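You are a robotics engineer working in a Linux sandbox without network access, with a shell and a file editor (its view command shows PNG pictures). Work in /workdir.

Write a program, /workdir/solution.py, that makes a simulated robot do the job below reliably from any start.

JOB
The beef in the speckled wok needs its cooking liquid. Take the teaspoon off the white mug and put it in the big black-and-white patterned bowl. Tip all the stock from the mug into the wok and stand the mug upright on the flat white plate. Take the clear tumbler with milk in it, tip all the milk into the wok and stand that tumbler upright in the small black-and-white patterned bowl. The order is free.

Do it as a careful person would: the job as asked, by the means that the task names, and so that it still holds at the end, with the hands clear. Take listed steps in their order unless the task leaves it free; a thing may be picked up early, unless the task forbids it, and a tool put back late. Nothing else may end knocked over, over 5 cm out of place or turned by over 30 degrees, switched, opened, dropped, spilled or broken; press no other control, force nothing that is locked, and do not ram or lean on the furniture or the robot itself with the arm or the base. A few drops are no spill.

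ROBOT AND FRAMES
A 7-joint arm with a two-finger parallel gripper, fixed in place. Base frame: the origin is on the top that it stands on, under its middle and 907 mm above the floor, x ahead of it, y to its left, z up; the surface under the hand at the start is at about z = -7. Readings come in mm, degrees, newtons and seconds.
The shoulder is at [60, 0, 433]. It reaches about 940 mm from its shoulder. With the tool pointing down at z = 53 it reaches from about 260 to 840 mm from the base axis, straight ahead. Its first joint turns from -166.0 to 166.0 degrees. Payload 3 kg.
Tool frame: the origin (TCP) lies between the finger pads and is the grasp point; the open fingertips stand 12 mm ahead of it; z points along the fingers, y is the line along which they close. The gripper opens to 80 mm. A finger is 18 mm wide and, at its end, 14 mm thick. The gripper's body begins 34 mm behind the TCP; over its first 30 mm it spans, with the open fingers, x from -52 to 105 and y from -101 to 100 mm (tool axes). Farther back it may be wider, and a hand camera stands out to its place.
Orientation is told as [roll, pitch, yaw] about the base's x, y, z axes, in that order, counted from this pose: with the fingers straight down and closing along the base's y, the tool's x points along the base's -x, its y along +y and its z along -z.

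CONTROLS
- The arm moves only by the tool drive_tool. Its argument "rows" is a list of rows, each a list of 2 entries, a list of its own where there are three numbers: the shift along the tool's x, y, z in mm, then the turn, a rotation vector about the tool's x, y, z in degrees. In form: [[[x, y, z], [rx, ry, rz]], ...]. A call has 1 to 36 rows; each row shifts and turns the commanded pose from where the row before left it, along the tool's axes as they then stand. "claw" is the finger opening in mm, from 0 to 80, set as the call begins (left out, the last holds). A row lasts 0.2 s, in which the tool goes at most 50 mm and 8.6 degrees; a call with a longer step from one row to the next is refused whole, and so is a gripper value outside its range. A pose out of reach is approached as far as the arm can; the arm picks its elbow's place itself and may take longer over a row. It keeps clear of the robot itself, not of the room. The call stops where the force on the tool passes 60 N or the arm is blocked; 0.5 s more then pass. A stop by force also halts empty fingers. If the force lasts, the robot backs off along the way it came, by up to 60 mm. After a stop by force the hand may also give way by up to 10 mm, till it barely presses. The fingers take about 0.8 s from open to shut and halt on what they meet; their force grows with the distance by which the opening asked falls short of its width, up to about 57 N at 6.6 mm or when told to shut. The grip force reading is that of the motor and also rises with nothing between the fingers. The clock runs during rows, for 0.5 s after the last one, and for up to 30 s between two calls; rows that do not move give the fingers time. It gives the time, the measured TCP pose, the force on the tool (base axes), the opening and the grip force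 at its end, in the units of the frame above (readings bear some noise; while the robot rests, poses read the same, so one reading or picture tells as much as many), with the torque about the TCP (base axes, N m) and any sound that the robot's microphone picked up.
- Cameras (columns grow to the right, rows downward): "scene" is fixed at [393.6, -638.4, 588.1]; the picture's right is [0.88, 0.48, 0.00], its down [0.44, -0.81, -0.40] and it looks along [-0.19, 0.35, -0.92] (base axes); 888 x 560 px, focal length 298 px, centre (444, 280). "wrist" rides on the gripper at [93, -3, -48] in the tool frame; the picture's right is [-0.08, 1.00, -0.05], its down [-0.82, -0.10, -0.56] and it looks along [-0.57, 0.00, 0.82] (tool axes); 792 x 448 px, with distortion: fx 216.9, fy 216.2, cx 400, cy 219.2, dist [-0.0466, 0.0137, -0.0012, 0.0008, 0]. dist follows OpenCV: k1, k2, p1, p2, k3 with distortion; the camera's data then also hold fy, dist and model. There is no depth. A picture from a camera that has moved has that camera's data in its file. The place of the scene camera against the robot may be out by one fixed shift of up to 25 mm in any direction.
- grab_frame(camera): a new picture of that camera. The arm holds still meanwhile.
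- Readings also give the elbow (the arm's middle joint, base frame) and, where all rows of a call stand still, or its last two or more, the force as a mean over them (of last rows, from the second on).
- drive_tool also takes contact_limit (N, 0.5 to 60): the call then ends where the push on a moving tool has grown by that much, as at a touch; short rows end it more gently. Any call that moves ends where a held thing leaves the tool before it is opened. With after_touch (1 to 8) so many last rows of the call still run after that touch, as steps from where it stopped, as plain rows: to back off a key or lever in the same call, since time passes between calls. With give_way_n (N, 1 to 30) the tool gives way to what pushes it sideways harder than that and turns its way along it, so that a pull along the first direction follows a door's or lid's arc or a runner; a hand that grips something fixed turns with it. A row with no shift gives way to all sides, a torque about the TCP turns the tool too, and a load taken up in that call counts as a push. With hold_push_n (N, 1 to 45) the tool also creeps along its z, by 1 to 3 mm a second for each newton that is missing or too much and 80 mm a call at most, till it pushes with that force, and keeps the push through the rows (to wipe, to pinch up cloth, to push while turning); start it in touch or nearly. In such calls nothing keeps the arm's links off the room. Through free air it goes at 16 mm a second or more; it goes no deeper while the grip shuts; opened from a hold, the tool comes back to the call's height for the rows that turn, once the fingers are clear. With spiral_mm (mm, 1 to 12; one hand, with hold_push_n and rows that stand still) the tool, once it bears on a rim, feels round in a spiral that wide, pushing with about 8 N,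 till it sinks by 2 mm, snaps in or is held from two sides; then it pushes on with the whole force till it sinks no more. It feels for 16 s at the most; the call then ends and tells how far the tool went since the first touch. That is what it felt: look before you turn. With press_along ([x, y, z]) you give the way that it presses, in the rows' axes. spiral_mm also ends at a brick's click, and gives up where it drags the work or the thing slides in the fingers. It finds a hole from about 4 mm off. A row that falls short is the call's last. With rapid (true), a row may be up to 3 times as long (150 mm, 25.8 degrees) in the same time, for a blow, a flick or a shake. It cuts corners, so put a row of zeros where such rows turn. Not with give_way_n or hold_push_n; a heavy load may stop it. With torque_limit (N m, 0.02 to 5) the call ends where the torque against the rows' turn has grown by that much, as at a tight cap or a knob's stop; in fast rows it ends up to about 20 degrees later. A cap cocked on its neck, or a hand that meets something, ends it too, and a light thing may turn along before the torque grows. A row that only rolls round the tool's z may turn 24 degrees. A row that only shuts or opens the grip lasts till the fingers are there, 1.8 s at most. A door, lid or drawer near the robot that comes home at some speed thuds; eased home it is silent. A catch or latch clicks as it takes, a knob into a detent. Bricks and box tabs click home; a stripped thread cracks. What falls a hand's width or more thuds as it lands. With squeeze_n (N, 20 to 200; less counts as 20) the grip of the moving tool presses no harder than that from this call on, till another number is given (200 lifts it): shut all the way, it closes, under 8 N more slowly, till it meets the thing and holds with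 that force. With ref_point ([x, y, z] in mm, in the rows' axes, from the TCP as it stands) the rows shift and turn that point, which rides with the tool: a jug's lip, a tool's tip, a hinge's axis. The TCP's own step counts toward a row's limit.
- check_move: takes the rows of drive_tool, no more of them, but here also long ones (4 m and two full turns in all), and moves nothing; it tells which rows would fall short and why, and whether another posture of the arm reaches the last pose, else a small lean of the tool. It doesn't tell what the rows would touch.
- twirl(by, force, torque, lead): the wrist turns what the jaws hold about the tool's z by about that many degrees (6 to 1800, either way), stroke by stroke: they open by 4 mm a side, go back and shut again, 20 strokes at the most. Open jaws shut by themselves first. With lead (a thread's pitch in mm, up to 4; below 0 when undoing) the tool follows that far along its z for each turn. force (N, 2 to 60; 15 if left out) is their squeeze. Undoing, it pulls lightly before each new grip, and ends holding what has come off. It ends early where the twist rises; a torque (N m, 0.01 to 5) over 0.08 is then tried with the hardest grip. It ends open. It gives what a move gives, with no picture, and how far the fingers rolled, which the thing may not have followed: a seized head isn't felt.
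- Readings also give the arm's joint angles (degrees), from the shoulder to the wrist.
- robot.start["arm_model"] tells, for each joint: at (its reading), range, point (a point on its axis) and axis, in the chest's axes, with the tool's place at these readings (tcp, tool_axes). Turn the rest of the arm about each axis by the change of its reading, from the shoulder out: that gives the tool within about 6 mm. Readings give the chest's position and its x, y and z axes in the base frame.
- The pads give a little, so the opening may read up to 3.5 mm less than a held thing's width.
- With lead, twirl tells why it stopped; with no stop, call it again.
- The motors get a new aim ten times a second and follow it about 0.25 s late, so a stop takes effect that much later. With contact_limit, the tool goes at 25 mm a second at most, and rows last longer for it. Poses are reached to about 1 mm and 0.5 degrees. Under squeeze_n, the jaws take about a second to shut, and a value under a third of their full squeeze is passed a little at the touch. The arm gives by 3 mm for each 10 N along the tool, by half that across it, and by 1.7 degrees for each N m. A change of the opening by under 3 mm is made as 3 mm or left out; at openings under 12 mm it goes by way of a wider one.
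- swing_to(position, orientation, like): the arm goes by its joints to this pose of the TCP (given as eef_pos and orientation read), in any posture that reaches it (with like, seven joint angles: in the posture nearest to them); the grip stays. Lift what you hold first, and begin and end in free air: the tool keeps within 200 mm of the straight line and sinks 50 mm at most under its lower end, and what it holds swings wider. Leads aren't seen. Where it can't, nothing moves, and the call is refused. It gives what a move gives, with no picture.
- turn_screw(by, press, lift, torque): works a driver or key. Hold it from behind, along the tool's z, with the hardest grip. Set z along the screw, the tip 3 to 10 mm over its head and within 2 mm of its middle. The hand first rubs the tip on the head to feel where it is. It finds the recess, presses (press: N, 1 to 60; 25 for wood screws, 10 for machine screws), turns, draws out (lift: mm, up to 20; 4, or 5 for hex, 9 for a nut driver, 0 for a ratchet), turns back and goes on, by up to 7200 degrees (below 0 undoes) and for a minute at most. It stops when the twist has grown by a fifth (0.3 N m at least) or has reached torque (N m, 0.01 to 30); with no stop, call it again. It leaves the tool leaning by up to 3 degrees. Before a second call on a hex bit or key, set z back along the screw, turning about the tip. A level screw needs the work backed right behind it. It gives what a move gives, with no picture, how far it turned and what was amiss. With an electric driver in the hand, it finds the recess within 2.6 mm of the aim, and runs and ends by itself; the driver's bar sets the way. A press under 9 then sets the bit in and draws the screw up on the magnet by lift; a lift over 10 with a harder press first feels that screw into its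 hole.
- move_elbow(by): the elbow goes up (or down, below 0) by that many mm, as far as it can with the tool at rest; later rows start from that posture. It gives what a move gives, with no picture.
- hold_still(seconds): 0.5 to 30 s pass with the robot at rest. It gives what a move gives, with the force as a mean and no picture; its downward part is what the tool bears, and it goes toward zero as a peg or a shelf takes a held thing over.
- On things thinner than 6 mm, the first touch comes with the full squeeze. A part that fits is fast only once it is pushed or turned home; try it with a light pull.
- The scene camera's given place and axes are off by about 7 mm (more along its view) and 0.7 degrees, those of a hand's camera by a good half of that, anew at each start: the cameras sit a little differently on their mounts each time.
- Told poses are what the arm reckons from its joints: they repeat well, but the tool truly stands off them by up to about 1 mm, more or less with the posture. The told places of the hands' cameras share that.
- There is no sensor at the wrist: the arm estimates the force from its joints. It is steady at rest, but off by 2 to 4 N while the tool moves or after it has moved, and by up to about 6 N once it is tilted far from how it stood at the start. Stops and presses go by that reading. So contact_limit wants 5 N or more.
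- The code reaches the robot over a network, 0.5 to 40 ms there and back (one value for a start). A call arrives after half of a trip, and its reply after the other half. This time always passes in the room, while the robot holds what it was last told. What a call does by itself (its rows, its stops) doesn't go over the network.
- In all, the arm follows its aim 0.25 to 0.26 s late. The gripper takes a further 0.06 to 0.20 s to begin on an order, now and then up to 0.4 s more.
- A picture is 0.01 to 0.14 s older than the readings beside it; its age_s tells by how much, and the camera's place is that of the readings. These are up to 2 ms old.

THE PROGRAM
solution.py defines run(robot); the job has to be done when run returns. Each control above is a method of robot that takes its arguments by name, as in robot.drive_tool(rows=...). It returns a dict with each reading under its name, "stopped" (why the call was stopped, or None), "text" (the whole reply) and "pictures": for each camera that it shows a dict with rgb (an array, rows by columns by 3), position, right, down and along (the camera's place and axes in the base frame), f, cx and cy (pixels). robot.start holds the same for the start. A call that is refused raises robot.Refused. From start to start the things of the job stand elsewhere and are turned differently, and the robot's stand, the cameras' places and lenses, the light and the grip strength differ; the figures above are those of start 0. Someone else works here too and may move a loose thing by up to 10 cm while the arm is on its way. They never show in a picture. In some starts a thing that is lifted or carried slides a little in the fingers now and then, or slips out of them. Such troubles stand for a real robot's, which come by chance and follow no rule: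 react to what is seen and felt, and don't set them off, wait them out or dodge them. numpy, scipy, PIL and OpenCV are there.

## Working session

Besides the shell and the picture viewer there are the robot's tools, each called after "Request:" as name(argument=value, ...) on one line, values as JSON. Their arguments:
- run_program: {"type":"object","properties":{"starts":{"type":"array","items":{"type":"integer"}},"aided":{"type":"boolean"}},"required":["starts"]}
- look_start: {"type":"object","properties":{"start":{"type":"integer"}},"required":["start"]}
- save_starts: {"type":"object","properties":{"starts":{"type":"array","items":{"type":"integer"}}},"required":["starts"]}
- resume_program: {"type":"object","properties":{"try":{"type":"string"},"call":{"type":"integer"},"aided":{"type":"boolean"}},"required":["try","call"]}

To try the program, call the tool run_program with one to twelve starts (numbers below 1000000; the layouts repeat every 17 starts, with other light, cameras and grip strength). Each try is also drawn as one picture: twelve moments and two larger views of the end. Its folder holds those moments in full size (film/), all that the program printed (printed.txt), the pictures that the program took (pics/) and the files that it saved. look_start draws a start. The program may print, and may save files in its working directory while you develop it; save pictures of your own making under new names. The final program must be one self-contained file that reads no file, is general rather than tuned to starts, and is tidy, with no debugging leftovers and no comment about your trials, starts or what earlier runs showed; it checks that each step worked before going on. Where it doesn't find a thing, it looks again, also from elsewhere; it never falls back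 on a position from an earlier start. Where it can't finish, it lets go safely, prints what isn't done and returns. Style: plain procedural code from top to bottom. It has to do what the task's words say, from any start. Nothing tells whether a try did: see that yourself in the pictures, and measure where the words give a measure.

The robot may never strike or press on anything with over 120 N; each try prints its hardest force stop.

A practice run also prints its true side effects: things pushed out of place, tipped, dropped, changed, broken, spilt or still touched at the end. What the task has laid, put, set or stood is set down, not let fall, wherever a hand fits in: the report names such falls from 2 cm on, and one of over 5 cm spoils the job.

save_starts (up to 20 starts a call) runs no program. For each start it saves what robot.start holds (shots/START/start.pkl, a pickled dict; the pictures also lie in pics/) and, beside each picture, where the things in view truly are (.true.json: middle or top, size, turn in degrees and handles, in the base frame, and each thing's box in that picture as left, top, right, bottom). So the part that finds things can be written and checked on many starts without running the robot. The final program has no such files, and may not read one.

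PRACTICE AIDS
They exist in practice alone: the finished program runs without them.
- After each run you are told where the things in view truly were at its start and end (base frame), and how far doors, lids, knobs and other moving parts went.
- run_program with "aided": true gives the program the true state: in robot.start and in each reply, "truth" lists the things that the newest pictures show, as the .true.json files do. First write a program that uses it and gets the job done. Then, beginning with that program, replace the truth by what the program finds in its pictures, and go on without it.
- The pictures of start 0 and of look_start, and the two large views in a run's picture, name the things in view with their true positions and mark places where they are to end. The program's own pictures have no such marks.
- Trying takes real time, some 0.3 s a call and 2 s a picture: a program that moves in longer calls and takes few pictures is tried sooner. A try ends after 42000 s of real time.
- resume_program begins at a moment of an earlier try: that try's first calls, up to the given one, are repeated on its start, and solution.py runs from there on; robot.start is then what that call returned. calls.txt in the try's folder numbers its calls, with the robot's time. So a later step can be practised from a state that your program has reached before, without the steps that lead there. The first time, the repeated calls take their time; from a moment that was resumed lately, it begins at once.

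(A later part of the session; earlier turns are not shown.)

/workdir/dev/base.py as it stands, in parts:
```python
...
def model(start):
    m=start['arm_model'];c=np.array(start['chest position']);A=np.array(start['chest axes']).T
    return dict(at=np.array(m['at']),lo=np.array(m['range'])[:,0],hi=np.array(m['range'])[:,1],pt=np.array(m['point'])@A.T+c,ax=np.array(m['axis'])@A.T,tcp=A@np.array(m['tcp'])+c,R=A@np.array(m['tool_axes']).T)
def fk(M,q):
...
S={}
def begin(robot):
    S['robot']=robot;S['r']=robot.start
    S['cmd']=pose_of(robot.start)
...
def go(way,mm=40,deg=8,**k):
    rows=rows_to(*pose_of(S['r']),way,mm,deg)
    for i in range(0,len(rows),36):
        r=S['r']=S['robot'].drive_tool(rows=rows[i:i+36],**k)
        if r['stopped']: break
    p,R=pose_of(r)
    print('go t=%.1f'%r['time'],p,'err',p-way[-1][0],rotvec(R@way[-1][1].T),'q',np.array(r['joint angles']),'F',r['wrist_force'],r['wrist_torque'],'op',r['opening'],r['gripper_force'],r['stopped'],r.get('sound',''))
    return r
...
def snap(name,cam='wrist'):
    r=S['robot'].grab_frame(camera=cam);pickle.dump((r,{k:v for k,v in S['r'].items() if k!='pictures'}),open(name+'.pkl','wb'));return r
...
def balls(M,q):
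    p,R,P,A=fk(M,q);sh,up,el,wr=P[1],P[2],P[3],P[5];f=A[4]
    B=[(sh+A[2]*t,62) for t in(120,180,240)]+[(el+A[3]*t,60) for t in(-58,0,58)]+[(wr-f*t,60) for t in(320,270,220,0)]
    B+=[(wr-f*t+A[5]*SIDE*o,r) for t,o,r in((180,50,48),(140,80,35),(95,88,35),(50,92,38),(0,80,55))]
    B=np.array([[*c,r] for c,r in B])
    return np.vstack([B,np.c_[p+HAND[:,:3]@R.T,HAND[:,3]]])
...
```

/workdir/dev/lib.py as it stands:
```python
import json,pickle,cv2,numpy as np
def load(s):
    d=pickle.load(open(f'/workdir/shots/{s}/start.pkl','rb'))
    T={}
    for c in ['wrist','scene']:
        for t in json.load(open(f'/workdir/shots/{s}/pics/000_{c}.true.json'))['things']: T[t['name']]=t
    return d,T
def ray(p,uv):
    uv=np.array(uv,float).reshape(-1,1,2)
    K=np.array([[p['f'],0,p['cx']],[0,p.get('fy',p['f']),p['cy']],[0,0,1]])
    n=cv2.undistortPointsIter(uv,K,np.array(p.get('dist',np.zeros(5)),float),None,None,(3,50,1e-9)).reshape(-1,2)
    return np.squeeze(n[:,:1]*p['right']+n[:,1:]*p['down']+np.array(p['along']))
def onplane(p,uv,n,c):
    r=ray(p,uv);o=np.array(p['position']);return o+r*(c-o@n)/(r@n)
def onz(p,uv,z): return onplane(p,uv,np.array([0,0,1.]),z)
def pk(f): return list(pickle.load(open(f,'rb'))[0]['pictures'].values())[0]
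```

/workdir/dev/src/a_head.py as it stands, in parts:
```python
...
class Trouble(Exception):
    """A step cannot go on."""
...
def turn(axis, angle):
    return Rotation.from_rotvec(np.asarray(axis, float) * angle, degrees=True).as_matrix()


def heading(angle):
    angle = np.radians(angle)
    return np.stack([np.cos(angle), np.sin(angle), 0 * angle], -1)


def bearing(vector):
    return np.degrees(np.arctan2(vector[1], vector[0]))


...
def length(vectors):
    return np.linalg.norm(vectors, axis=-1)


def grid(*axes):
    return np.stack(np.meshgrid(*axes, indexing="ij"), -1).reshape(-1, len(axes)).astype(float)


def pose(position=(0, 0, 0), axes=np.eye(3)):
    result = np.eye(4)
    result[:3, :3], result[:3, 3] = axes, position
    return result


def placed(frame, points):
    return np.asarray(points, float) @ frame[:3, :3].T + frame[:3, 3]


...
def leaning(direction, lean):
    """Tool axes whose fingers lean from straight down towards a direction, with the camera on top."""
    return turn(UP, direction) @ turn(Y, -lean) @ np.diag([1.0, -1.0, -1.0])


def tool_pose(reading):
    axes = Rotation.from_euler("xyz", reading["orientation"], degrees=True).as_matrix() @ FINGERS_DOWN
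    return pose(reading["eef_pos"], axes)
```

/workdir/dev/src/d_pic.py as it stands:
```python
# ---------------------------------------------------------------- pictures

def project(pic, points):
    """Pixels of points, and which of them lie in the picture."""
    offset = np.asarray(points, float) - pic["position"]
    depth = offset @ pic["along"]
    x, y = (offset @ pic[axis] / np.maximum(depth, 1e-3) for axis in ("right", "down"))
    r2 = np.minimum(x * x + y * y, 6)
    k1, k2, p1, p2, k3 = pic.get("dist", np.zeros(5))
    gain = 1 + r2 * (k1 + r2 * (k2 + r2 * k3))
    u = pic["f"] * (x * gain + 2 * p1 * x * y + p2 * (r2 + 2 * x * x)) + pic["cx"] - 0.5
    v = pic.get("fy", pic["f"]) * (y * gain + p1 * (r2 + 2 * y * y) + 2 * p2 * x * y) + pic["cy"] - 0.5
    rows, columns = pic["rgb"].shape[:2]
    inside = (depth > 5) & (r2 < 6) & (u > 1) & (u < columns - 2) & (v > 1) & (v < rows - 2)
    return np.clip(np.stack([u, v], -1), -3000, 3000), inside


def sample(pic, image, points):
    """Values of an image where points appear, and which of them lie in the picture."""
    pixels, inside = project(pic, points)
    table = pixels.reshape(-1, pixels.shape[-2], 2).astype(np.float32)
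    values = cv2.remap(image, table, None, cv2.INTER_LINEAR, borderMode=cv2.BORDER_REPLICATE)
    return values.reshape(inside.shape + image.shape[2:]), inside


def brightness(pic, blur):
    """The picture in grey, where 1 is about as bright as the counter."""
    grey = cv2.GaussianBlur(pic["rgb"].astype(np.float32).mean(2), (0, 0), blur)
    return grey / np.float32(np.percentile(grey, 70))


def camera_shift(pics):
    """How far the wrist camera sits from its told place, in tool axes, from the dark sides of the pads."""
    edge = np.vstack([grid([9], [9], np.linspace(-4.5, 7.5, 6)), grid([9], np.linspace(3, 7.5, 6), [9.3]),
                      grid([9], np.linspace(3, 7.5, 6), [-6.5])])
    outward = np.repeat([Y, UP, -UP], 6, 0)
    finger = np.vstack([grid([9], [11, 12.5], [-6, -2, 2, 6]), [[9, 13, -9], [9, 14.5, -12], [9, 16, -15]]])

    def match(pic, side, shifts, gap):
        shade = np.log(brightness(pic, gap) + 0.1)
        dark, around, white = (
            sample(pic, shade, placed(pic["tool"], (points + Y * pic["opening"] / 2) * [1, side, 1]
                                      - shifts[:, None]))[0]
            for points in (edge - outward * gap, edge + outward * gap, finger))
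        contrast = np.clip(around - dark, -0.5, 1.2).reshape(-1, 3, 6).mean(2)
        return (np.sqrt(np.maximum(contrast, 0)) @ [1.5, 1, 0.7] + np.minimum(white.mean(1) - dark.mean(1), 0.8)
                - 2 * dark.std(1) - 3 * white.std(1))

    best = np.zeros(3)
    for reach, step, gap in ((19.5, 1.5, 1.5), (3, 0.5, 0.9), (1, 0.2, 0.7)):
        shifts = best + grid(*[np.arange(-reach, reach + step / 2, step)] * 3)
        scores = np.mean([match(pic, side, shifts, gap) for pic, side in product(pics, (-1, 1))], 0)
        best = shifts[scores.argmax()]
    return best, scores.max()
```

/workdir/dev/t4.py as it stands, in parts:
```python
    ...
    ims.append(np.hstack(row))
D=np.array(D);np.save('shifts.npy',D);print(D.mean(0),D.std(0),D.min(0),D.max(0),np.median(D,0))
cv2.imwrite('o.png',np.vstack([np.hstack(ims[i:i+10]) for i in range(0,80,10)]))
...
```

View /workdir/dev/o.png

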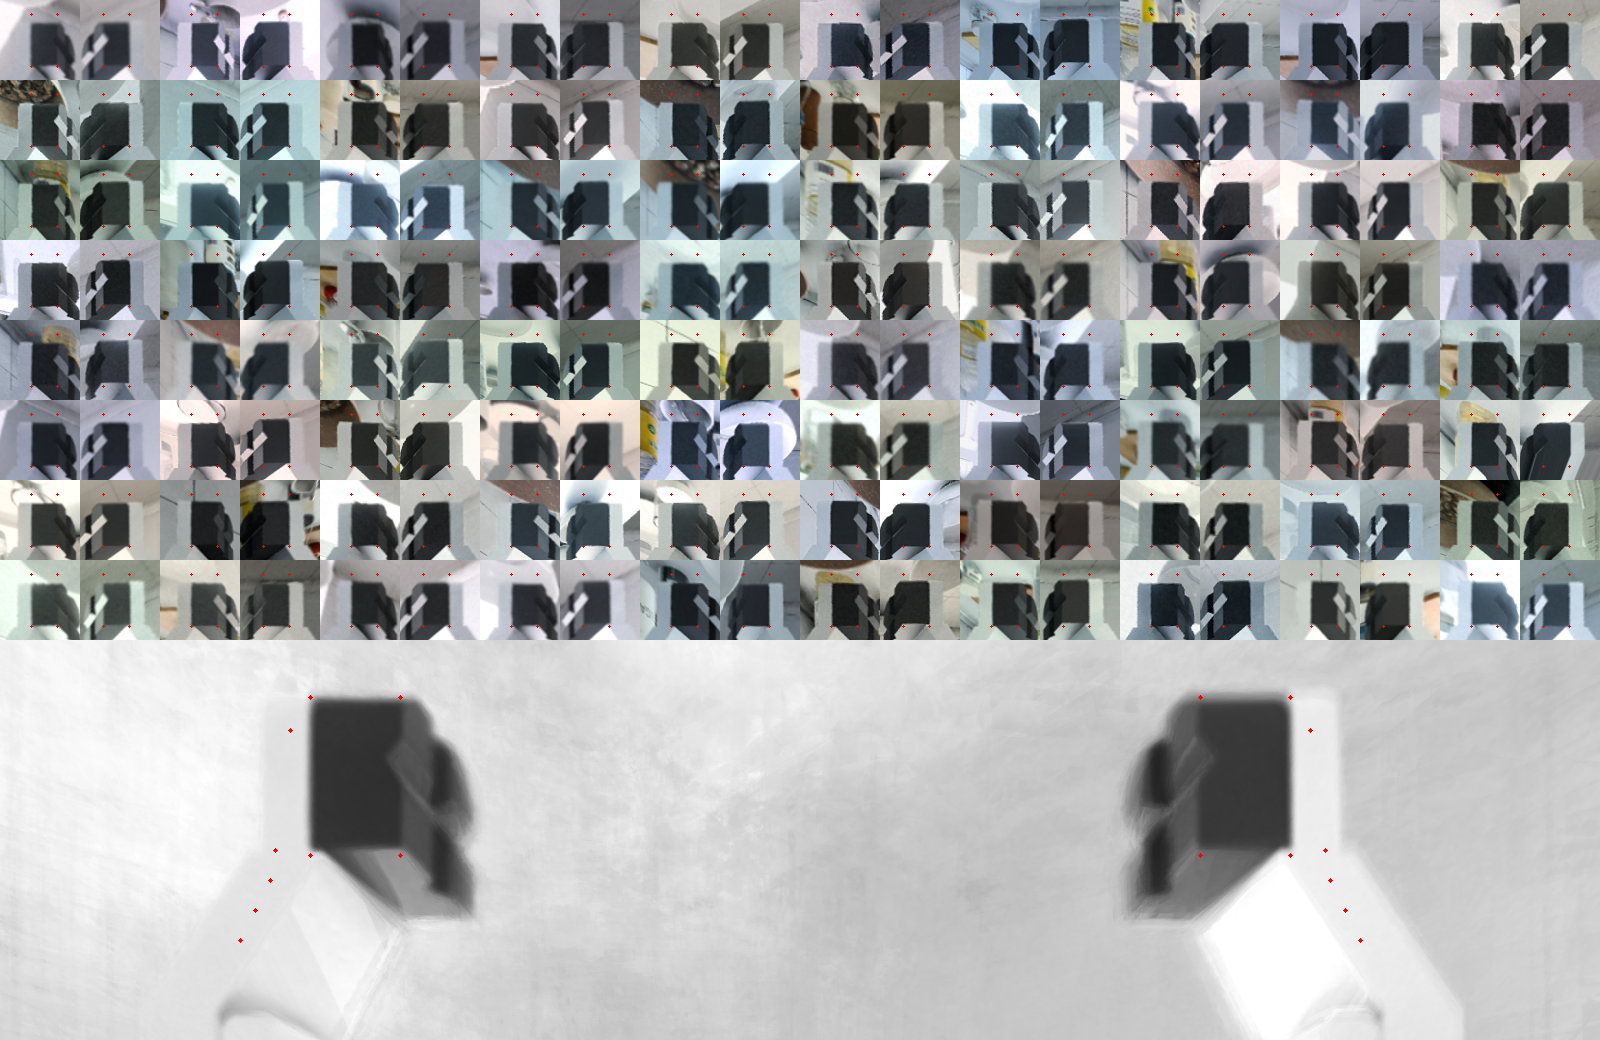

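```bash
cd /workdir/dev && sed -i 's/np.linspace(3, 7.5, 6), \[-6.5\]/np.linspace(3, 7.5, 6), [-5.8]/; s/np.linspace(-4.5, 7.5, 6)/np.linspace(-4, 7.5, 6)/' src/d_pic.py && cat > src/b_arm.py <<'E'
# ---------------------------------------------------------------- models of the arm and the room

# Balls that cover the links: a joint, two steps from it as (joint whose axis gives the way, length), radius.
LINK_BALLS = np.array(
    [[1, 2, along, 1, 0, 62] for along in (120, 180, 240)]
    + [[3, 2, 0, 3, aside, 62] for aside in (-62, 0, 62)]
    + [[5, 4, -back, 5, aside, radius] for back, aside, radius in (
        (320, 0, 62), (270, 0, 60), (220, 0, 60), (180, 50, 48), (140, 80, 35), (95, 88, 35), (50, 92, 38),
        (0, 80, 55), (0, 0, 58))])
# Balls that cover the hand and the fingers, in tool axes: x, y, z, radius.
HAND_BALLS = np.vstack([
    grid([-12, 12], np.linspace(-94, 94, 7), [-43], [9]), grid([0], [-70, -35, 0, 35, 70], [-80], [33]),
    grid([-34], [0], [-65, -95], [20]), grid([0], [-75, 75], [-125], [32]),
    grid([0], [0], [-130, -180, -240], [50]), [[100, 0, -60, 30]]])
FINGER_BALLS = grid([0], [-42, 0, 42], [0, -20], [15])

# The room in the hob's axes (x along the counter, y towards its front): two corners, distance to keep.
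ROOM = np.array([
    [-305, -400, 745, 305, 282, 1500, 55],      # cooker hood
    [-3000, -900, -50, 3000, -245, 2000, 30],   # wall
    [465, -400, 290, 1300, -105, 600, 30],      # shelf
    [-3000, -900, -100, 3000, 560, 0, 25],      # counter
    [395, -400, 0, 1300, -110, 310, 20],        # tall bottles along the wall
    [515, -400, 0, 1300, 15, 215, 10],          # bottles and jars before them
    [690, -400, 0, 1300, 270, 180, 10]], float)  # measuring jug


def read_arm(start):
    model, origin, axes = start["arm_model"], np.array(start["chest position"]), np.array(start["chest axes"])
    low, high = np.array(model["range"], float).T
    low[3] = max(low[3], 27)  # the arm is straight here
    joint_axes = np.array(model["axis"]) @ axes
    return SimpleNamespace(
        at=np.array(model["at"]), low=low, high=high, points=np.array(model["point"]) @ axes + origin,
        axes=joint_axes / length(joint_axes)[:, None],
        tool=pose(np.array(model["tcp"]) @ axes + origin, (np.array(model["tool_axes"]) @ axes).T))


def forward(arm, joints):
    """Tool poses, joint points and joint axes for rows of joint angles."""
    frames = np.tile(np.eye(4), (len(joints), 1, 1))
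    rotation, shift = frames[:, :3, :3], frames[:, :3, 3]
    points, axes = [], []
    for point, axis, angle in zip(arm.points, arm.axes, np.radians(joints - arm.at).T[:, :, None, None]):
        points.append(rotation @ point + shift)
        axes.append(rotation @ axis)
        cross = np.cross(np.eye(3), axis)
        rotation[:] = rotation @ (np.eye(3) + np.sin(angle) * cross + (1 - np.cos(angle)) * (cross @ cross))
        shift[:] = points[-1] - rotation @ point
    return frames @ arm.tool, np.stack(points, 1), np.stack(axes, 1)


def solve(arm, goals, joints, rounds):
    """Move rows of joint angles to tool poses by the least joint motion, as the arm does; also give the miss."""
    for _ in range(rounds):
        tool, points, axes = forward(arm, joints)
        twist = Rotation.from_matrix(goals[..., :3, :3] @ tool[:, :3, :3].transpose(0, 2, 1)).as_rotvec()
        error = np.hstack([(goals[..., :3, 3] - tool[:, :3, 3]) / 300, twist])
        if length(error).max() < 1e-3:
            break
        effect = np.concatenate([np.cross(axes, tool[:, None, :3, 3] - points) / 300, axes], 2)
        normal = effect.transpose(0, 2, 1) @ effect + 1e-3 * np.eye(6)
        step = np.degrees(effect @ np.linalg.solve(normal, error[..., None]))[..., 0]
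        step *= 20 / np.maximum(np.abs(step).max(1, keepdims=True), 20)
        joints = np.clip(joints + step, arm.low, arm.high)
    return joints, 300 * length(error)


def clearance(job, joints, with_load=False):
    """Room to spare around the arm, beyond the distances to keep, for rows of joint angles."""
    tool, points, axes = forward(job.arm, joints)
    joint, first, along, second, aside, radii = LINK_BALLS.T
    hand = np.vstack([HAND_BALLS, FINGER_BALLS, job.load]) if with_load else HAND_BALLS
    centres = np.concatenate([
        points[:, joint] + axes[:, first] * along[:, None] + axes[:, second] * aside[:, None],
        hand[:, :3] @ tool[:, :3, :3].transpose(0, 2, 1) + tool[:, None, :3, 3]], 1)
    local = placed(np.linalg.inv(job.hob), centres)
    outside = [(np.maximum(box[:3] - local, local - box[3:6]), box[6]) for box in ROOM]
    for top, radius in [(rim.centre, rim.radius + 3) for rim in job.rims.values()] + job.posts:
        offset = centres - top
        outside.append((np.stack([length(offset[..., :2]) - radius, offset[..., 2]], -1), 0))
    gaps = np.min([length(np.maximum(by, 0)) + np.minimum(by.max(-1), 0) - keep for by, keep in outside], 0)
    return (gaps - np.r_[radii, hand[:, 3]]).min(1)


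def ease(job, joints):
    """How comfortable postures are: below 0 they come too near an obstacle or the end of a joint."""
    to_end = np.minimum(joints - job.arm.low, job.arm.high - joints).min(1)
    spare = np.stack([clearance(job, joints), 2 * (to_end - 7)])
    return np.minimum(spare, 0).sum(0) + np.clip(spare, 0, 25).min(0)


def between(first, second, share):
    """Poses part of the way along the straight lines between rows of poses."""
    twist = Rotation.from_matrix(second[:, :3, :3] @ first[:, :3, :3].transpose(0, 2, 1)).as_rotvec()
    result = first + (second - first) * share
    result[:, :3, :3] = Rotation.from_rotvec(twist * share).as_matrix() @ first[:, :3, :3]
    return result


def steps_between(first, second, shift, angle):
    """How many steps of at most this shift and angle lead from poses to others."""
    twist = Rotation.from_matrix(second[..., :3, :3] @ np.swapaxes(first[..., :3, :3], -1, -2)).magnitude()
    return 1 + int(max(np.max(np.degrees(twist)) / angle, np.max(length((second - first)[..., :3, 3])) / shift))


def rehearse(job, paths, joints):
    """The least ease met when each row of joint angles follows its path of tool poses."""
    least = ease(job, joints)
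    for first, second in zip(paths.swapaxes(0, 1), paths.swapaxes(0, 1)[1:]):
        count = steps_between(first, second, 40, 12)
        for step in range(1, count + 1):
            moved, miss = solve(job.arm, between(first, second, step / count), joints, 4)
            whirl = np.maximum(np.abs(moved - joints).max(1) - 25, 0)
            joints = moved
            least = np.minimum(least, ease(job, joints) - 10 * np.maximum(miss - 1.5, 0) - whirl)
    return least


def postures(job, goal):
    """Distinct sets of joint angles that put the tool at a pose."""
    side = bearing(goal[:3, 3] - job.arm.points[0])
    seeds = np.array([[side - 0.8 * swivel, 40, swivel, 110, forearm, 20, hand] for swivel, (forearm, hand)
                      in product(range(-90, 31, 10), ((-70, -110), (0, -170), (70, -200), (80, 80), (0, 0)))], float)
    joints, miss = solve(job.arm, goal, seeds, 40)
    joints = joints[miss < 0.5]
    return joints[np.unique(np.round(joints / 8), axis=0, return_index=True)[1]]


def swing_safety(job, starts, ends, least):
    """Least room to spare on swings between rows of joint angles; a tight start only has to be left."""
    shares = np.linspace(0, 1, 17)[:, None, None] ** 1.3
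    joints = starts + (ends - starts) * shares
    spare = clearance(job, joints.reshape(-1, 7), with_load=True).reshape(joints.shape[:2])
    owed = np.minimum(least + np.abs(joints - starts)[..., :4].max(2), 0)
    track = forward(job.arm, joints.reshape(-1, 7))[0][:, :3, 3].reshape(len(shares), -1, 3)
    bulge = length(track - track[0] - (track[-1] - track[0]) * shares).max(0)
    sag = np.minimum(track[0, :, 2], track[-1, :, 2]) - track[..., 2].min(0)
    return np.min([(spare - owed)[1:].min(0), 150 - bulge, 35 - sag], 0)


def route(job, end):
    """Joint angles to swing through on the way to a posture, and the room to spare on that way."""
    start = np.array([job.now["joint angles"]])
    least = clearance(job, start, with_load=True)[0]
    enough = min(clearance(job, end[None], with_load=True)[0], 0)
    direct = swing_safety(job, start, end, least)[0]
    if direct >= enough - 1:
        return [end], direct
    stops = start + (end - start) * job.random.uniform(0.1, 0.8, (600, 1))
    stops += job.random.normal(size=stops.shape) * [22, 14, 22, 14, 15, 10, 10]
    stops = np.clip(stops, job.arm.low + 10, job.arm.high - 10)
    stops = stops[np.argsort(-np.minimum(clearance(job, stops, with_load=True), 10), kind="stable")[:200]]
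    safety = np.minimum(swing_safety(job, start, stops, least), swing_safety(job, stops, end, 0))
    best = np.argmax(np.minimum(safety, 3) - 0.05 * (length(stops - start) + length(stops - end)))
    return ([stops[best], end], safety[best]) if safety[best] > direct else ([end], direct)


E
cat > src/c_move.py <<'E'
# ---------------------------------------------------------------- moving

def drive(job, goals, shift=35, angle=7, **options):
    """Take the tool along straight lines through poses, by at most shift and angle a row; False if stopped."""
    rows, at = [], tool_pose(job.now)
    for goal in goals:
        count = steps_between(at, goal, shift, angle)
        twist = Rotation.from_matrix(at[:3, :3].T @ goal[:3, :3]).as_rotvec(degrees=True) / count
        for step in range(count):
            axes = at[:3, :3] @ turn(twist, step)
            rows.append([(axes.T @ (goal - at)[:3, 3] / count).tolist(), twist.tolist()])
        at = goal
    for first in range(0, len(rows), 36):
        job.now = job.robot.drive_tool(rows=rows[first:first + 36], **options)
        if job.now["stopped"]:
            return False
    return True


def set_claw(job, opening, **options):
    job.now = job.robot.drive_tool(rows=[STILL] * 2, claw=opening, **options)


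def swing(job, end):
    """Go to a posture through free air; False if stopped on the way."""
    for _ in range(4):
        stops, safety = route(job, end)
        if safety < -25:
            continue
        try:
            for stop in stops:
                goal = forward(job.arm, stop[None])[0][0]
                angles = Rotation.from_matrix(goal[:3, :3] @ FINGERS_DOWN).as_euler("xyz", degrees=True)
                job.now = job.robot.swing_to(position=goal[:3, 3].tolist(), orientation=angles.tolist(),
                                             like=stop.tolist())
                if job.now["stopped"]:
                    return False
            return True
        except job.robot.Refused:
            continue
    raise Trouble("there is no clear way for the arm")


def choose(job, paths, costs):
    """The best of several paths of tool poses: its number, the posture to begin it in, and its ease."""
    known, numbers, joints = {}, [], []
    for number, path in enumerate(paths):
        key = path[0].tobytes()
        if key not in known:
            known[key] = postures(job, path[0])
        numbers += [number] * len(known[key])
        joints += list(known[key])
    if not numbers:
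        raise Trouble("a place is out of reach")
    numbers, joints = np.array(numbers), np.array(joints)
    first_ease = ease(job, joints)
    fit = first_ease >= min(first_ease.max() - 15, 0)
    numbers, joints = numbers[fit], joints[fit]
    eases = rehearse(job, np.array(paths)[numbers], joints)
    best = np.argmax(eases + 2 * np.minimum(eases, 0) - np.array(costs)[numbers]
                     - 0.05 * length(joints - job.now["joint angles"]))
    if eases[best] < -20:
        raise Trouble("the arm has no room for a move")
    return numbers[best], joints[best], eases[best]


E
cat >> src/d_pic.py <<'E'
def hidden_by(pic, points, centres, radii):
    """Which points lie behind any of some balls."""
    rays = points - pic["position"]
    reach = length(rays)
    hidden = np.zeros(reach.shape, bool)
    for centre, radius in zip(centres - pic["position"], radii):
        nearest = np.clip(rays @ centre / reach, 0, reach)
        hidden |= centre @ centre - 2 * nearest * (rays @ centre) / reach + nearest ** 2 < radius ** 2
    return hidden


def hidden_by_hand(pic, points):
    """Which points lie behind the fingers or the palm in a picture of the wrist camera."""
    to_tool = np.linalg.inv(pic["tool"])
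    eye = placed(to_tool, pic["position"])
    rays = placed(to_tool, points) - eye
    hidden = np.zeros(rays.shape[:-1], bool)
    for x in (-10, 0, 10):
        hit = eye + rays * ((x - eye[0]) / np.minimum(rays[..., :1], -1e-6))
        aside, back = np.abs(hit[..., 1]) - pic["opening"] / 2, -hit[..., 2]
        hidden |= (back > -12) & (aside > -2.5) & (aside < 16.5 + np.clip(0.7 * (back - 4), 0, 14)) | (back > 28)
    return hidden


def find_hob(job, pics):
    """The pose of the black hob's middle, with y towards the robot's side, and how well it shows."""
    cell, half = 6, 170
    steps = np.arange(-half, half + 1) * cell
    points = grid(steps, steps, [job.counter + 5]).reshape(len(steps), len(steps), 3)
    base = job.arm.points[0] * [1, 1, 0]
    total, weight = np.zeros((2, len(steps), len(steps)), np.float32)
    for pic in pics:
        values, seen = sample(pic, brightness(pic, 0.7), points)
        for height in (60, 100):
            on_stand = points + (pic["position"] - points) * height / pic["position"][2]
            seen &= (np.abs(on_stand[..., 0] + 20) > 215) | (np.abs(on_stand[..., 1]) > 195)
        seen &= ~hidden_by(pic, points, base + np.outer(range(130, 500, 60), UP), [95] * 7)
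        share = seen * (4.0 * ~hidden_by_hand(pic, points) if "tool" in pic else 1.0)
        total += share * np.clip((0.5 - values) * 6, -0.5, 1)
        weight += share
    darkness = total / np.maximum(weight, 1)
    window = grid(*[np.arange(-64, 65) * cell] * 2, [0]).reshape(129, 129, 3)
    best = (-np.inf, None, None)
    for angle in np.arange(0, 180, 1.0):
        beyond = (np.abs(window @ turn(UP, angle))[..., :2] - HOB_HALF).max(2)
        pattern = np.select([beyond < -24, beyond < 0, beyond < 24], [0.15, 1, -1]).astype(np.float32)
        scores = cv2.filter2D(darkness, -1, pattern, borderType=cv2.BORDER_CONSTANT) / np.abs(pattern).sum()
        if scores.max() > best[0]:
            best = (scores.max(), angle, points.reshape(-1, 3)[scores.argmax()])
    score, angle, middle = best
    return pose(middle - 5 * UP, turn(UP, angle + 180 * (heading(angle + 90) @ middle > 0))), score


E
cat > t5.py <<'E'
from lib import *
import glob,time
exec(''.join(open(f).read() for f in sorted(glob.glob('src/*.py'))))
np.set_printoptions(precision=0,suppress=True,linewidth=200)
D=np.load('shifts.npy');out={}
for s in range(80):
    d,T=load(s);p=d['pictures']['wrist'];p['tool']=tool_pose(d);p['opening']=d['opening'];p['position']=p['position']+p['tool'][:3,:3]@D[s,:3]
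    job=SimpleNamespace(arm=read_arm(d),now=d,counter=-6,rims={},posts=[],load=np.zeros((0,4)),random=np.random.default_rng(0))
    job.hob,sc=find_hob(job,[p,d['pictures']['scene']])
    a=bearing(job.hob[:3,0]);b=np.linalg.inv(job.hob)[:2,3]
    paths=[[pose(job.arm.points[0]*[1,1,0]+heading(a-3)*540+UP*230,leaning(a-10+dd,25))] for dd in (0,-20)]
    n,q,e=choose(job,paths,[0,3]);st,saf=route(job,q)
    out.setdefault(s%17,[]).append('%.2f %3.0f %s c%d e%d n%d s%d'%(sc,a,b,clearance(job,job.arm.at[None])[0],e,len(st),saf))
for k,v in out.items(): print(k,' | '.join(v).replace('.]',']').replace('. ',' '))
E
time python3 t5.py
```

```text
Traceback (most recent call last):
  File "/workdir/dev/t5.py", line 12, in <module>
    n,q,e=choose(job,paths,[0,3]);st,saf=route(job,q)
          ~~~~~~^^^^^^^^^^^^^^^^^
  File "<string>", line 304, in choose
Trouble: the arm has no room for a move

real	0m14.107s
user	0m13.795s
sys	0m0.472s
```

```bash
cd /workdir/dev && cat > common.py <<'E'
from lib import *
import glob,time,sys,os
exec(compile(''.join(open(f).read() for f in sorted(glob.glob('/workdir/dev/src/*.py'))),'/workdir/solution.py','exec'))
np.set_printoptions(precision=0,suppress=True,linewidth=220)
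def mkjob(d): return SimpleNamespace(arm=read_arm(d),now=d,counter=-6,rims={},posts=[],load=np.zeros((0,4)),random=np.random.default_rng(0))
def I(x): return np.round(x).astype(int).tolist()
E
cat > t5.py <<'E'
from common import *
D=np.load('shifts.npy');out={};hobs=[]
for s in range(80):
    d,T=load(s);p=d['pictures']['wrist'];p['tool']=tool_pose(d);p['opening']=d['opening'];p['position']=p['position']+p['tool'][:3,:3]@D[s,:3]
    job=mkjob(d)
    job.hob,sc=find_hob(job,[p,d['pictures']['scene']]);hobs.append(job.hob)
    a=bearing(job.hob[:3,0]);b=np.linalg.inv(job.hob)[:2,3]
    out.setdefault(s%17,[]).append('%.2f %3.0f %s c%d'%(sc,a,I(b),clearance(job,job.arm.at[None])[0]))
for k,v in out.items(): print(k,' | '.join(v))
np.save('hobs.npy',hobs)
d,T=load(10);job=mkjob(d);a=45;job.hob=pose(heading(a)*317-heading(a+90)*400,turn(UP,a))
for u,v,z in product((200,300,400),(250,350,450),(180,240)):
    row=[]
    for dd,lean in product((-10,-35,-60),(15,35)):
        Q=postures(job,job.hob@pose([u,v,z],leaning(dd,lean)));row.append(int(ease(job,Q).max()) if len(Q) else None)
    print(u,v,z,row)
E
time python3 t5.py
```

```text
0 0.56 -45 [-314, 399] c0 | 0.48 -45 [-339, 407] c-19 | 0.53 -45 [-314, 407] c-48 | 0.44 -45 [-335, 412] c-49 | 0.53 -45 [-305, 407] c-56
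1 0.51  39 [-329, 413] c-48 | 0.41  40 [-297, 421] c-30 | 0.38  39 [-303, 408] c-57 | 0.44  41 [-315, 425] c-43 | 0.45  39 [-320, 406] c-56
2 0.53 -38 [-302, 396] c-6 | 0.49 -37 [-287, 400] c-25 | 0.57 -38 [-284, 402] c-23 | 0.38 -38 [-302, 396] c-27 | 0.49 -39 [-289, 376] c-51
3 0.32   0 [-336, 402] c-53 | 0.38   1 [-449, 410] c-50 | 0.37   1 [-347, 408] c-53 | 0.32  -1 [-422, 443] c-4 | 0.28   0 [-498, 396] c49
4 0.46 -43 [-305, 372] c-41 | 0.52 -42 [-307, 386] c-34 | 0.48 -42 [-295, 364] c-57 | 0.47 -41 [-279, 394] c-50 | 0.52 -43 [-318, 368] c-65
5 0.49 -39 [-314, 425] c-46 | 0.49 -41 [-325, 401] c-56 | 0.25 -42 [-336, 391] c-22 | 0.48 -42 [-332, 396] c-25 | 0.52 -40 [-317, 415] c-6
6 0.39   0 [-342, 426] c-32 | 0.41   1 [-353, 432] c-51 | 0.30   0 [-402, 426] c-9 | 0.33   6 [-287, 483] c15 | 0.27   5 [-296, 478] c-3
7 0.39  -2 [-333, 433] c-35 | 0.47  -6 [-367, 396] c0 | 0.44  -6 [-391, 393] c-53 | 0.41  -6 [-355, 391] c-55 | 0.30  -5 [-493, 403] c-47
8 0.40   4 [-302, 406] c-12 | 0.40  -1 [-348, 366] c-52 | 0.46  -1 [-336, 366] c-33 | 0.31   7 [-327, 439] c-7 | 0.46   1 [-341, 384] c-31
9 0.49 -43 [-300, 393] c-59 | 0.54 -43 [-305, 388] c-45 | 0.50 -43 [-330, 398] c-36 | 0.41 -42 [-285, 406] c-42 | 0.43 -45 [-327, 378] c-65
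10 0.47  41 [-338, 389] c24 | 0.51  42 [-318, 400] c-50 | 0.50  42 [-331, 403] c-49 | 0.48  41 [-338, 389] c-33 | 0.46  41 [-342, 393] c-54
11 0.25 -117 [-492, 66] c23 | 0.27 -39 [-333, 402] c-21 | 0.26 -37 [-309, 420] c-38 | 0.49 -39 [-311, 412] c-9 | 0.49 -40 [-315, 394] c-56
12 0.38  -6 [-321, 413] c-39 | 0.43  -6 [-316, 419] c-34 | 0.30   6 [-246, 527] c-8 | 0.40  -6 [-310, 420] c-48
13 0.23 -43 [-320, 448] c30 | 0.29 -45 [-390, 407] c-61 | 0.48 -45 [-322, 407] c-63 | 0.50 -45 [-331, 407] c-34
14 0.48  -7 [-305, 416] c-15 | 0.35  -5 [-290, 426] c-45 | 0.38  -7 [-286, 412] c-20 | 0.40  -6 [-304, 421] c-32
15 0.36  -4 [-414, 410] c-20 | 0.46  -7 [-337, 382] c-42 | 0.39  -6 [-322, 425] c-24 | 0.33  90 [552, 420] c-21
16 0.21 -127 [-1068, 390] c471 | 0.50 -42 [-323, 404] c-9 | 0.15 -35 [-290, 456] c-2 | 0.45 -40 [-317, 415] c-52
200 250 180 [-8, 25, 1, 25, 25, 25]
200 250 240 [-73, 25, 13, 25, 25, 25]
200 350 180 [-4, 25, 25, 15, 25, 25]
200 350 240 [-6, 25, 25, 25, 25, 25]
200 450 180 [25, 25, 25, 25, 25, 25]
200 450 240 [25, 25, 25, 25, 25, 25]
300 250 180 [-42, 25, 23, 25, 25, 25]
300 250 240 [-52, 25, 25, 9, 25, 25]
300 350 180 [-2, 25, 25, 25, 25, 25]
300 350 240 [5, 25, 25, 25, 25, 25]
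300 450 180 [25, 25, 25, 25, 25, 25]
300 450 240 [25, 25, 25, 25, 25, 25]
400 250 180 [11, 20, 25, 25, 25, 25]
400 250 240 [-6, -2, 25, 25, 25, 25]
400 350 180 [23, 18, 25, 25, 25, 25]
400 350 240 [19, -1, 25, 25, 25, 25]
400 450 180 [25, 25, 25, 25, 25, 25]
400 450 240 [25, 25, 25, 25, 25, 25]
real	1m1.756s
user	1m1.587s
sys	0m0.368s
```

```bash
cd /workdir/dev && cat > e6.py <<'E'
def run(robot):
    begin(robot);print(robot.start['joint angles'],robot.start['elbow'])
    for k,goal in enumerate((60,-60,-170)):
        d=goal-S['r']['joint angles'][6];n=int(abs(d)/20)+1
        r=S['r']=robot.drive_tool(rows=[[[0,0,0],[0,0,d/n]]]*n);print(r['time'],r['joint angles'],r['elbow'],r['eef_pos'],r['stopped']);snap(f'r{k}')
E
cat base.py e6.py > ../solution.py
```

```text
(no output)
```

Request:
run_program(starts=[11,18,4], aided=true)

```text
start 11: the program ran to its end; ended at 6 s after 6 calls; force stops 0; side effects: none; picture: runs/011_start11/film.png
truly, at the start (base frame, mm): teaspoon middle [349.0, -725.0, 92.0], turned 136.0 degrees; serving bowl middle [727.0, -528.0, 33.0], turned -135.0 degrees; mug middle [336.0, -712.0, 38.0], turned 137.0 degrees; speckled wok middle [82.0, -552.0, 49.0], turned 83.0 degrees; side plate middle [549.0, -704.0, 1.0], turned 143.0 degrees; tumbler middle [417.0, -591.0, 37.0], turned 154.0 degrees; cereal bowl middle [499.0, -384.0, 20.0], turned 50.0 degrees
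truly, at the end (base frame, mm): teaspoon middle [349.0, -725.0, 92.0], turned 136.0 degrees; serving bowl middle [727.0, -528.0, 33.0], turned -135.0 degrees; mug middle [336.0, -712.0, 38.0], turned 137.0 degrees; speckled wok middle [82.0, -552.0, 49.0], turned 83.0 degrees; side plate middle [549.0, -704.0, 1.0], turned 143.0 degrees; tumbler middle [417.0, -591.0, 37.0], turned 154.0 degrees; cereal bowl middle [499.0, -384.0, 20.0], turned 50.0 degrees
[-10.1, -20.9, -2.1, 141.1, -0.9, 59.7, -11.5] [24.9, 3.1, 758.0]
1.3 [-20.4, -21.1, 7.6, 141.1, 3.0, 59.8, 57.0] [28.8, 23.0, 757.0] [476.0, -91.2, 428.4] None
3.1 [-2.5, -21.0, -9.3, 141.0, -3.8, 60.0, -55.1] [22.1, -12.1, 757.0] [476.1, -90.7, 428.2] None
5.5 [2.6, -21.2, -13.9, 141.0, -6.3, 60.1, -126.4] [20.9, -22.2, 757.0] [476.3, -91.0, 426.9] stopped in row 6: the arm was blocked (forearm on something outside); the commanded pose is now the measured one

start 18: the program ran to its end; ended at 6 s after 6 calls; force stops 0; side effects: none; picture: runs/011_start18/film.png
truly, at the start (base frame, mm): teaspoon middle [787.0, 172.0, 92.0], turned -135.0 degrees; serving bowl middle [697.0, 581.0, 33.0], turned 101.0 degrees; mug middle [774.0, 159.0, 38.0], turned -135.0 degrees; speckled wok middle [585.0, -29.0, 49.0], turned 168.0 degrees; side plate middle [814.0, 349.0, 1.0], turned -121.0 degrees; tumbler middle [649.0, 251.0, 37.0], turned -139.0 degrees; cereal bowl middle [419.0, 344.0, 20.0], turned -32.0 degrees
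truly, at the end (base frame, mm): teaspoon middle [787.0, 172.0, 92.0], turned -135.0 degrees; serving bowl middle [697.0, 581.0, 33.0], turned 101.0 degrees; mug middle [774.0, 159.0, 38.0], turned -135.0 degrees; speckled wok middle [585.0, -29.0, 49.0], turned 168.0 degrees; side plate middle [814.0, 349.0, 1.0], turned -121.0 degrees; tumbler middle [649.0, 251.0, 37.0], turned -139.0 degrees; cereal bowl middle [419.0, 344.0, 20.0], turned -32.0 degrees
[20.9, -25.8, 19.2, 149.6, 10.0, 55.4, 32.6] [-12.0, 0.9, 750.9]
0.9 [15.9, -26.6, 24.0, 149.5, 12.7, 55.8, 58.1] [-21.0, 12.1, 748.9] [359.3, 255.6, 393.2] None
4.0 [26.9, -25.2, 13.9, 149.5, 6.8, 55.2, -25.7] [-4.0, -10.0, 752.9] [357.1, 258.2, 394.5] stopped in row 6: the arm was blocked (forearm on something outside); the commanded pose is now the measured one
5.9 [26.5, -25.4, 14.4, 149.6, 7.1, 55.1, -50.7] [-5.9, -9.9, 753.0] [356.7, 259.0, 395.0] stopped in row 3: the arm was blocked (forearm on something outside); the commanded pose is now the measured one

start 4: the program ran to its end; ended at 5 s after 6 calls; force stops 0; side effects: none; picture: runs/011_start4/film.png
truly, at the start (base frame, mm): teaspoon middle [297.0, -744.0, 96.0], turned 125.0 degrees; serving bowl middle [691.0, -572.0, 38.0], turned -51.0 degrees; mug middle [287.0, -729.0, 43.0], turned 125.0 degrees; speckled wok middle [75.0, -543.0, 53.0], turned 82.0 degrees; side plate middle [490.0, -700.0, 5.0], turned 144.0 degrees; tumbler middle [386.0, -560.0, 41.0], turned 149.0 degrees; cereal bowl middle [488.0, -408.0, 24.0], turned 82.0 degrees; shallot slice middle [32.0, -532.0, 26.0], turned -175.0 degrees; garlic slice middle [62.0, -554.0, 27.0], turned -167.0 degrees; shallot slice middle [34.0, -565.0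, 28.0], turned -169.0 degrees; beef chunk middle [50.0, -539.0, 22.0], turned 130.0 degrees; beef chunk middle [30.0, -546.0, 22.0], turned 165.0 degrees; beef chunk middle [10.0, -545.0, 22.0], turned 67.0 degrees; garlic slice middle [26.0, -586.0, 28.0], turned 68.0 degrees; beef chunk middle [34.0, -564.0, 16.0], turned -168.0 degrees; beef chunk middle [17.0, -566.0, 17.0], turned -157.0 degrees
truly, at the end (base frame, mm): teaspoon middle [297.0, -744.0, 96.0], turned 125.0 degrees; serving bowl middle [691.0, -572.0, 38.0], turned -51.0 degrees; mug middle [287.0, -729.0, 43.0], turned 125.0 degrees; speckled wok middle [75.0, -543.0, 53.0], turned 82.0 degrees; side plate middle [490.0, -700.0, 5.0], turned 144.0 degrees; tumbler middle [386.0, -560.0, 41.0], turned 149.0 degrees; cereal bowl middle [488.0, -408.0, 24.0], turned 82.0 degrees; shallot slice middle [32.0, -532.0, 26.0], turned -175.0 degrees; garlic slice middle [62.0, -554.0, 27.0], turned -167.0 degrees; shallot slice middle [34.0, -565.0, 28.0], turned -169.0 degrees; beef chunk middle [50.0, -539.0, 22.0], turned 130.0 degrees; beef chunk middle [30.0, -546.0, 22.0], turned 165.0 degrees; beef chunk middle [10.0, -545.0, 22.0], turned 67.0 degrees; garlic slice middle [26.0, -586.0, 28.0], turned 68.0 degrees; beef chunk middle [34.0, -564.0, 16.0], turned -168.0 degrees; beef chunk middle [17.0, -566.0, 17.0], turned -157.0 degrees
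[-2.3, -50.3, -82.5, 133.3, -55.0, 68.6, -53.1] [-179.1, -72.0, 643.3]
1.8 [-2.4, -49.8, -82.8, 133.4, -54.3, 68.0, -33.4] [-177.9, -72.2, 644.9] [44.4, -482.0, 338.5] stopped in row 3: the arm was blocked (forearm on something outside); the commanded pose is now the measured one
2.8 [-1.7, -55.1, -82.2, 133.2, -58.3, 71.6, -58.1] [-195.0, -73.8, 623.0] [44.7, -481.5, 338.2] None
4.6 [1.7, -71.5, -79.5, 131.6, -68.8, 85.0, -164.4] [-232.1, -90.0, 547.9] [44.2, -482.0, 338.4] None
```

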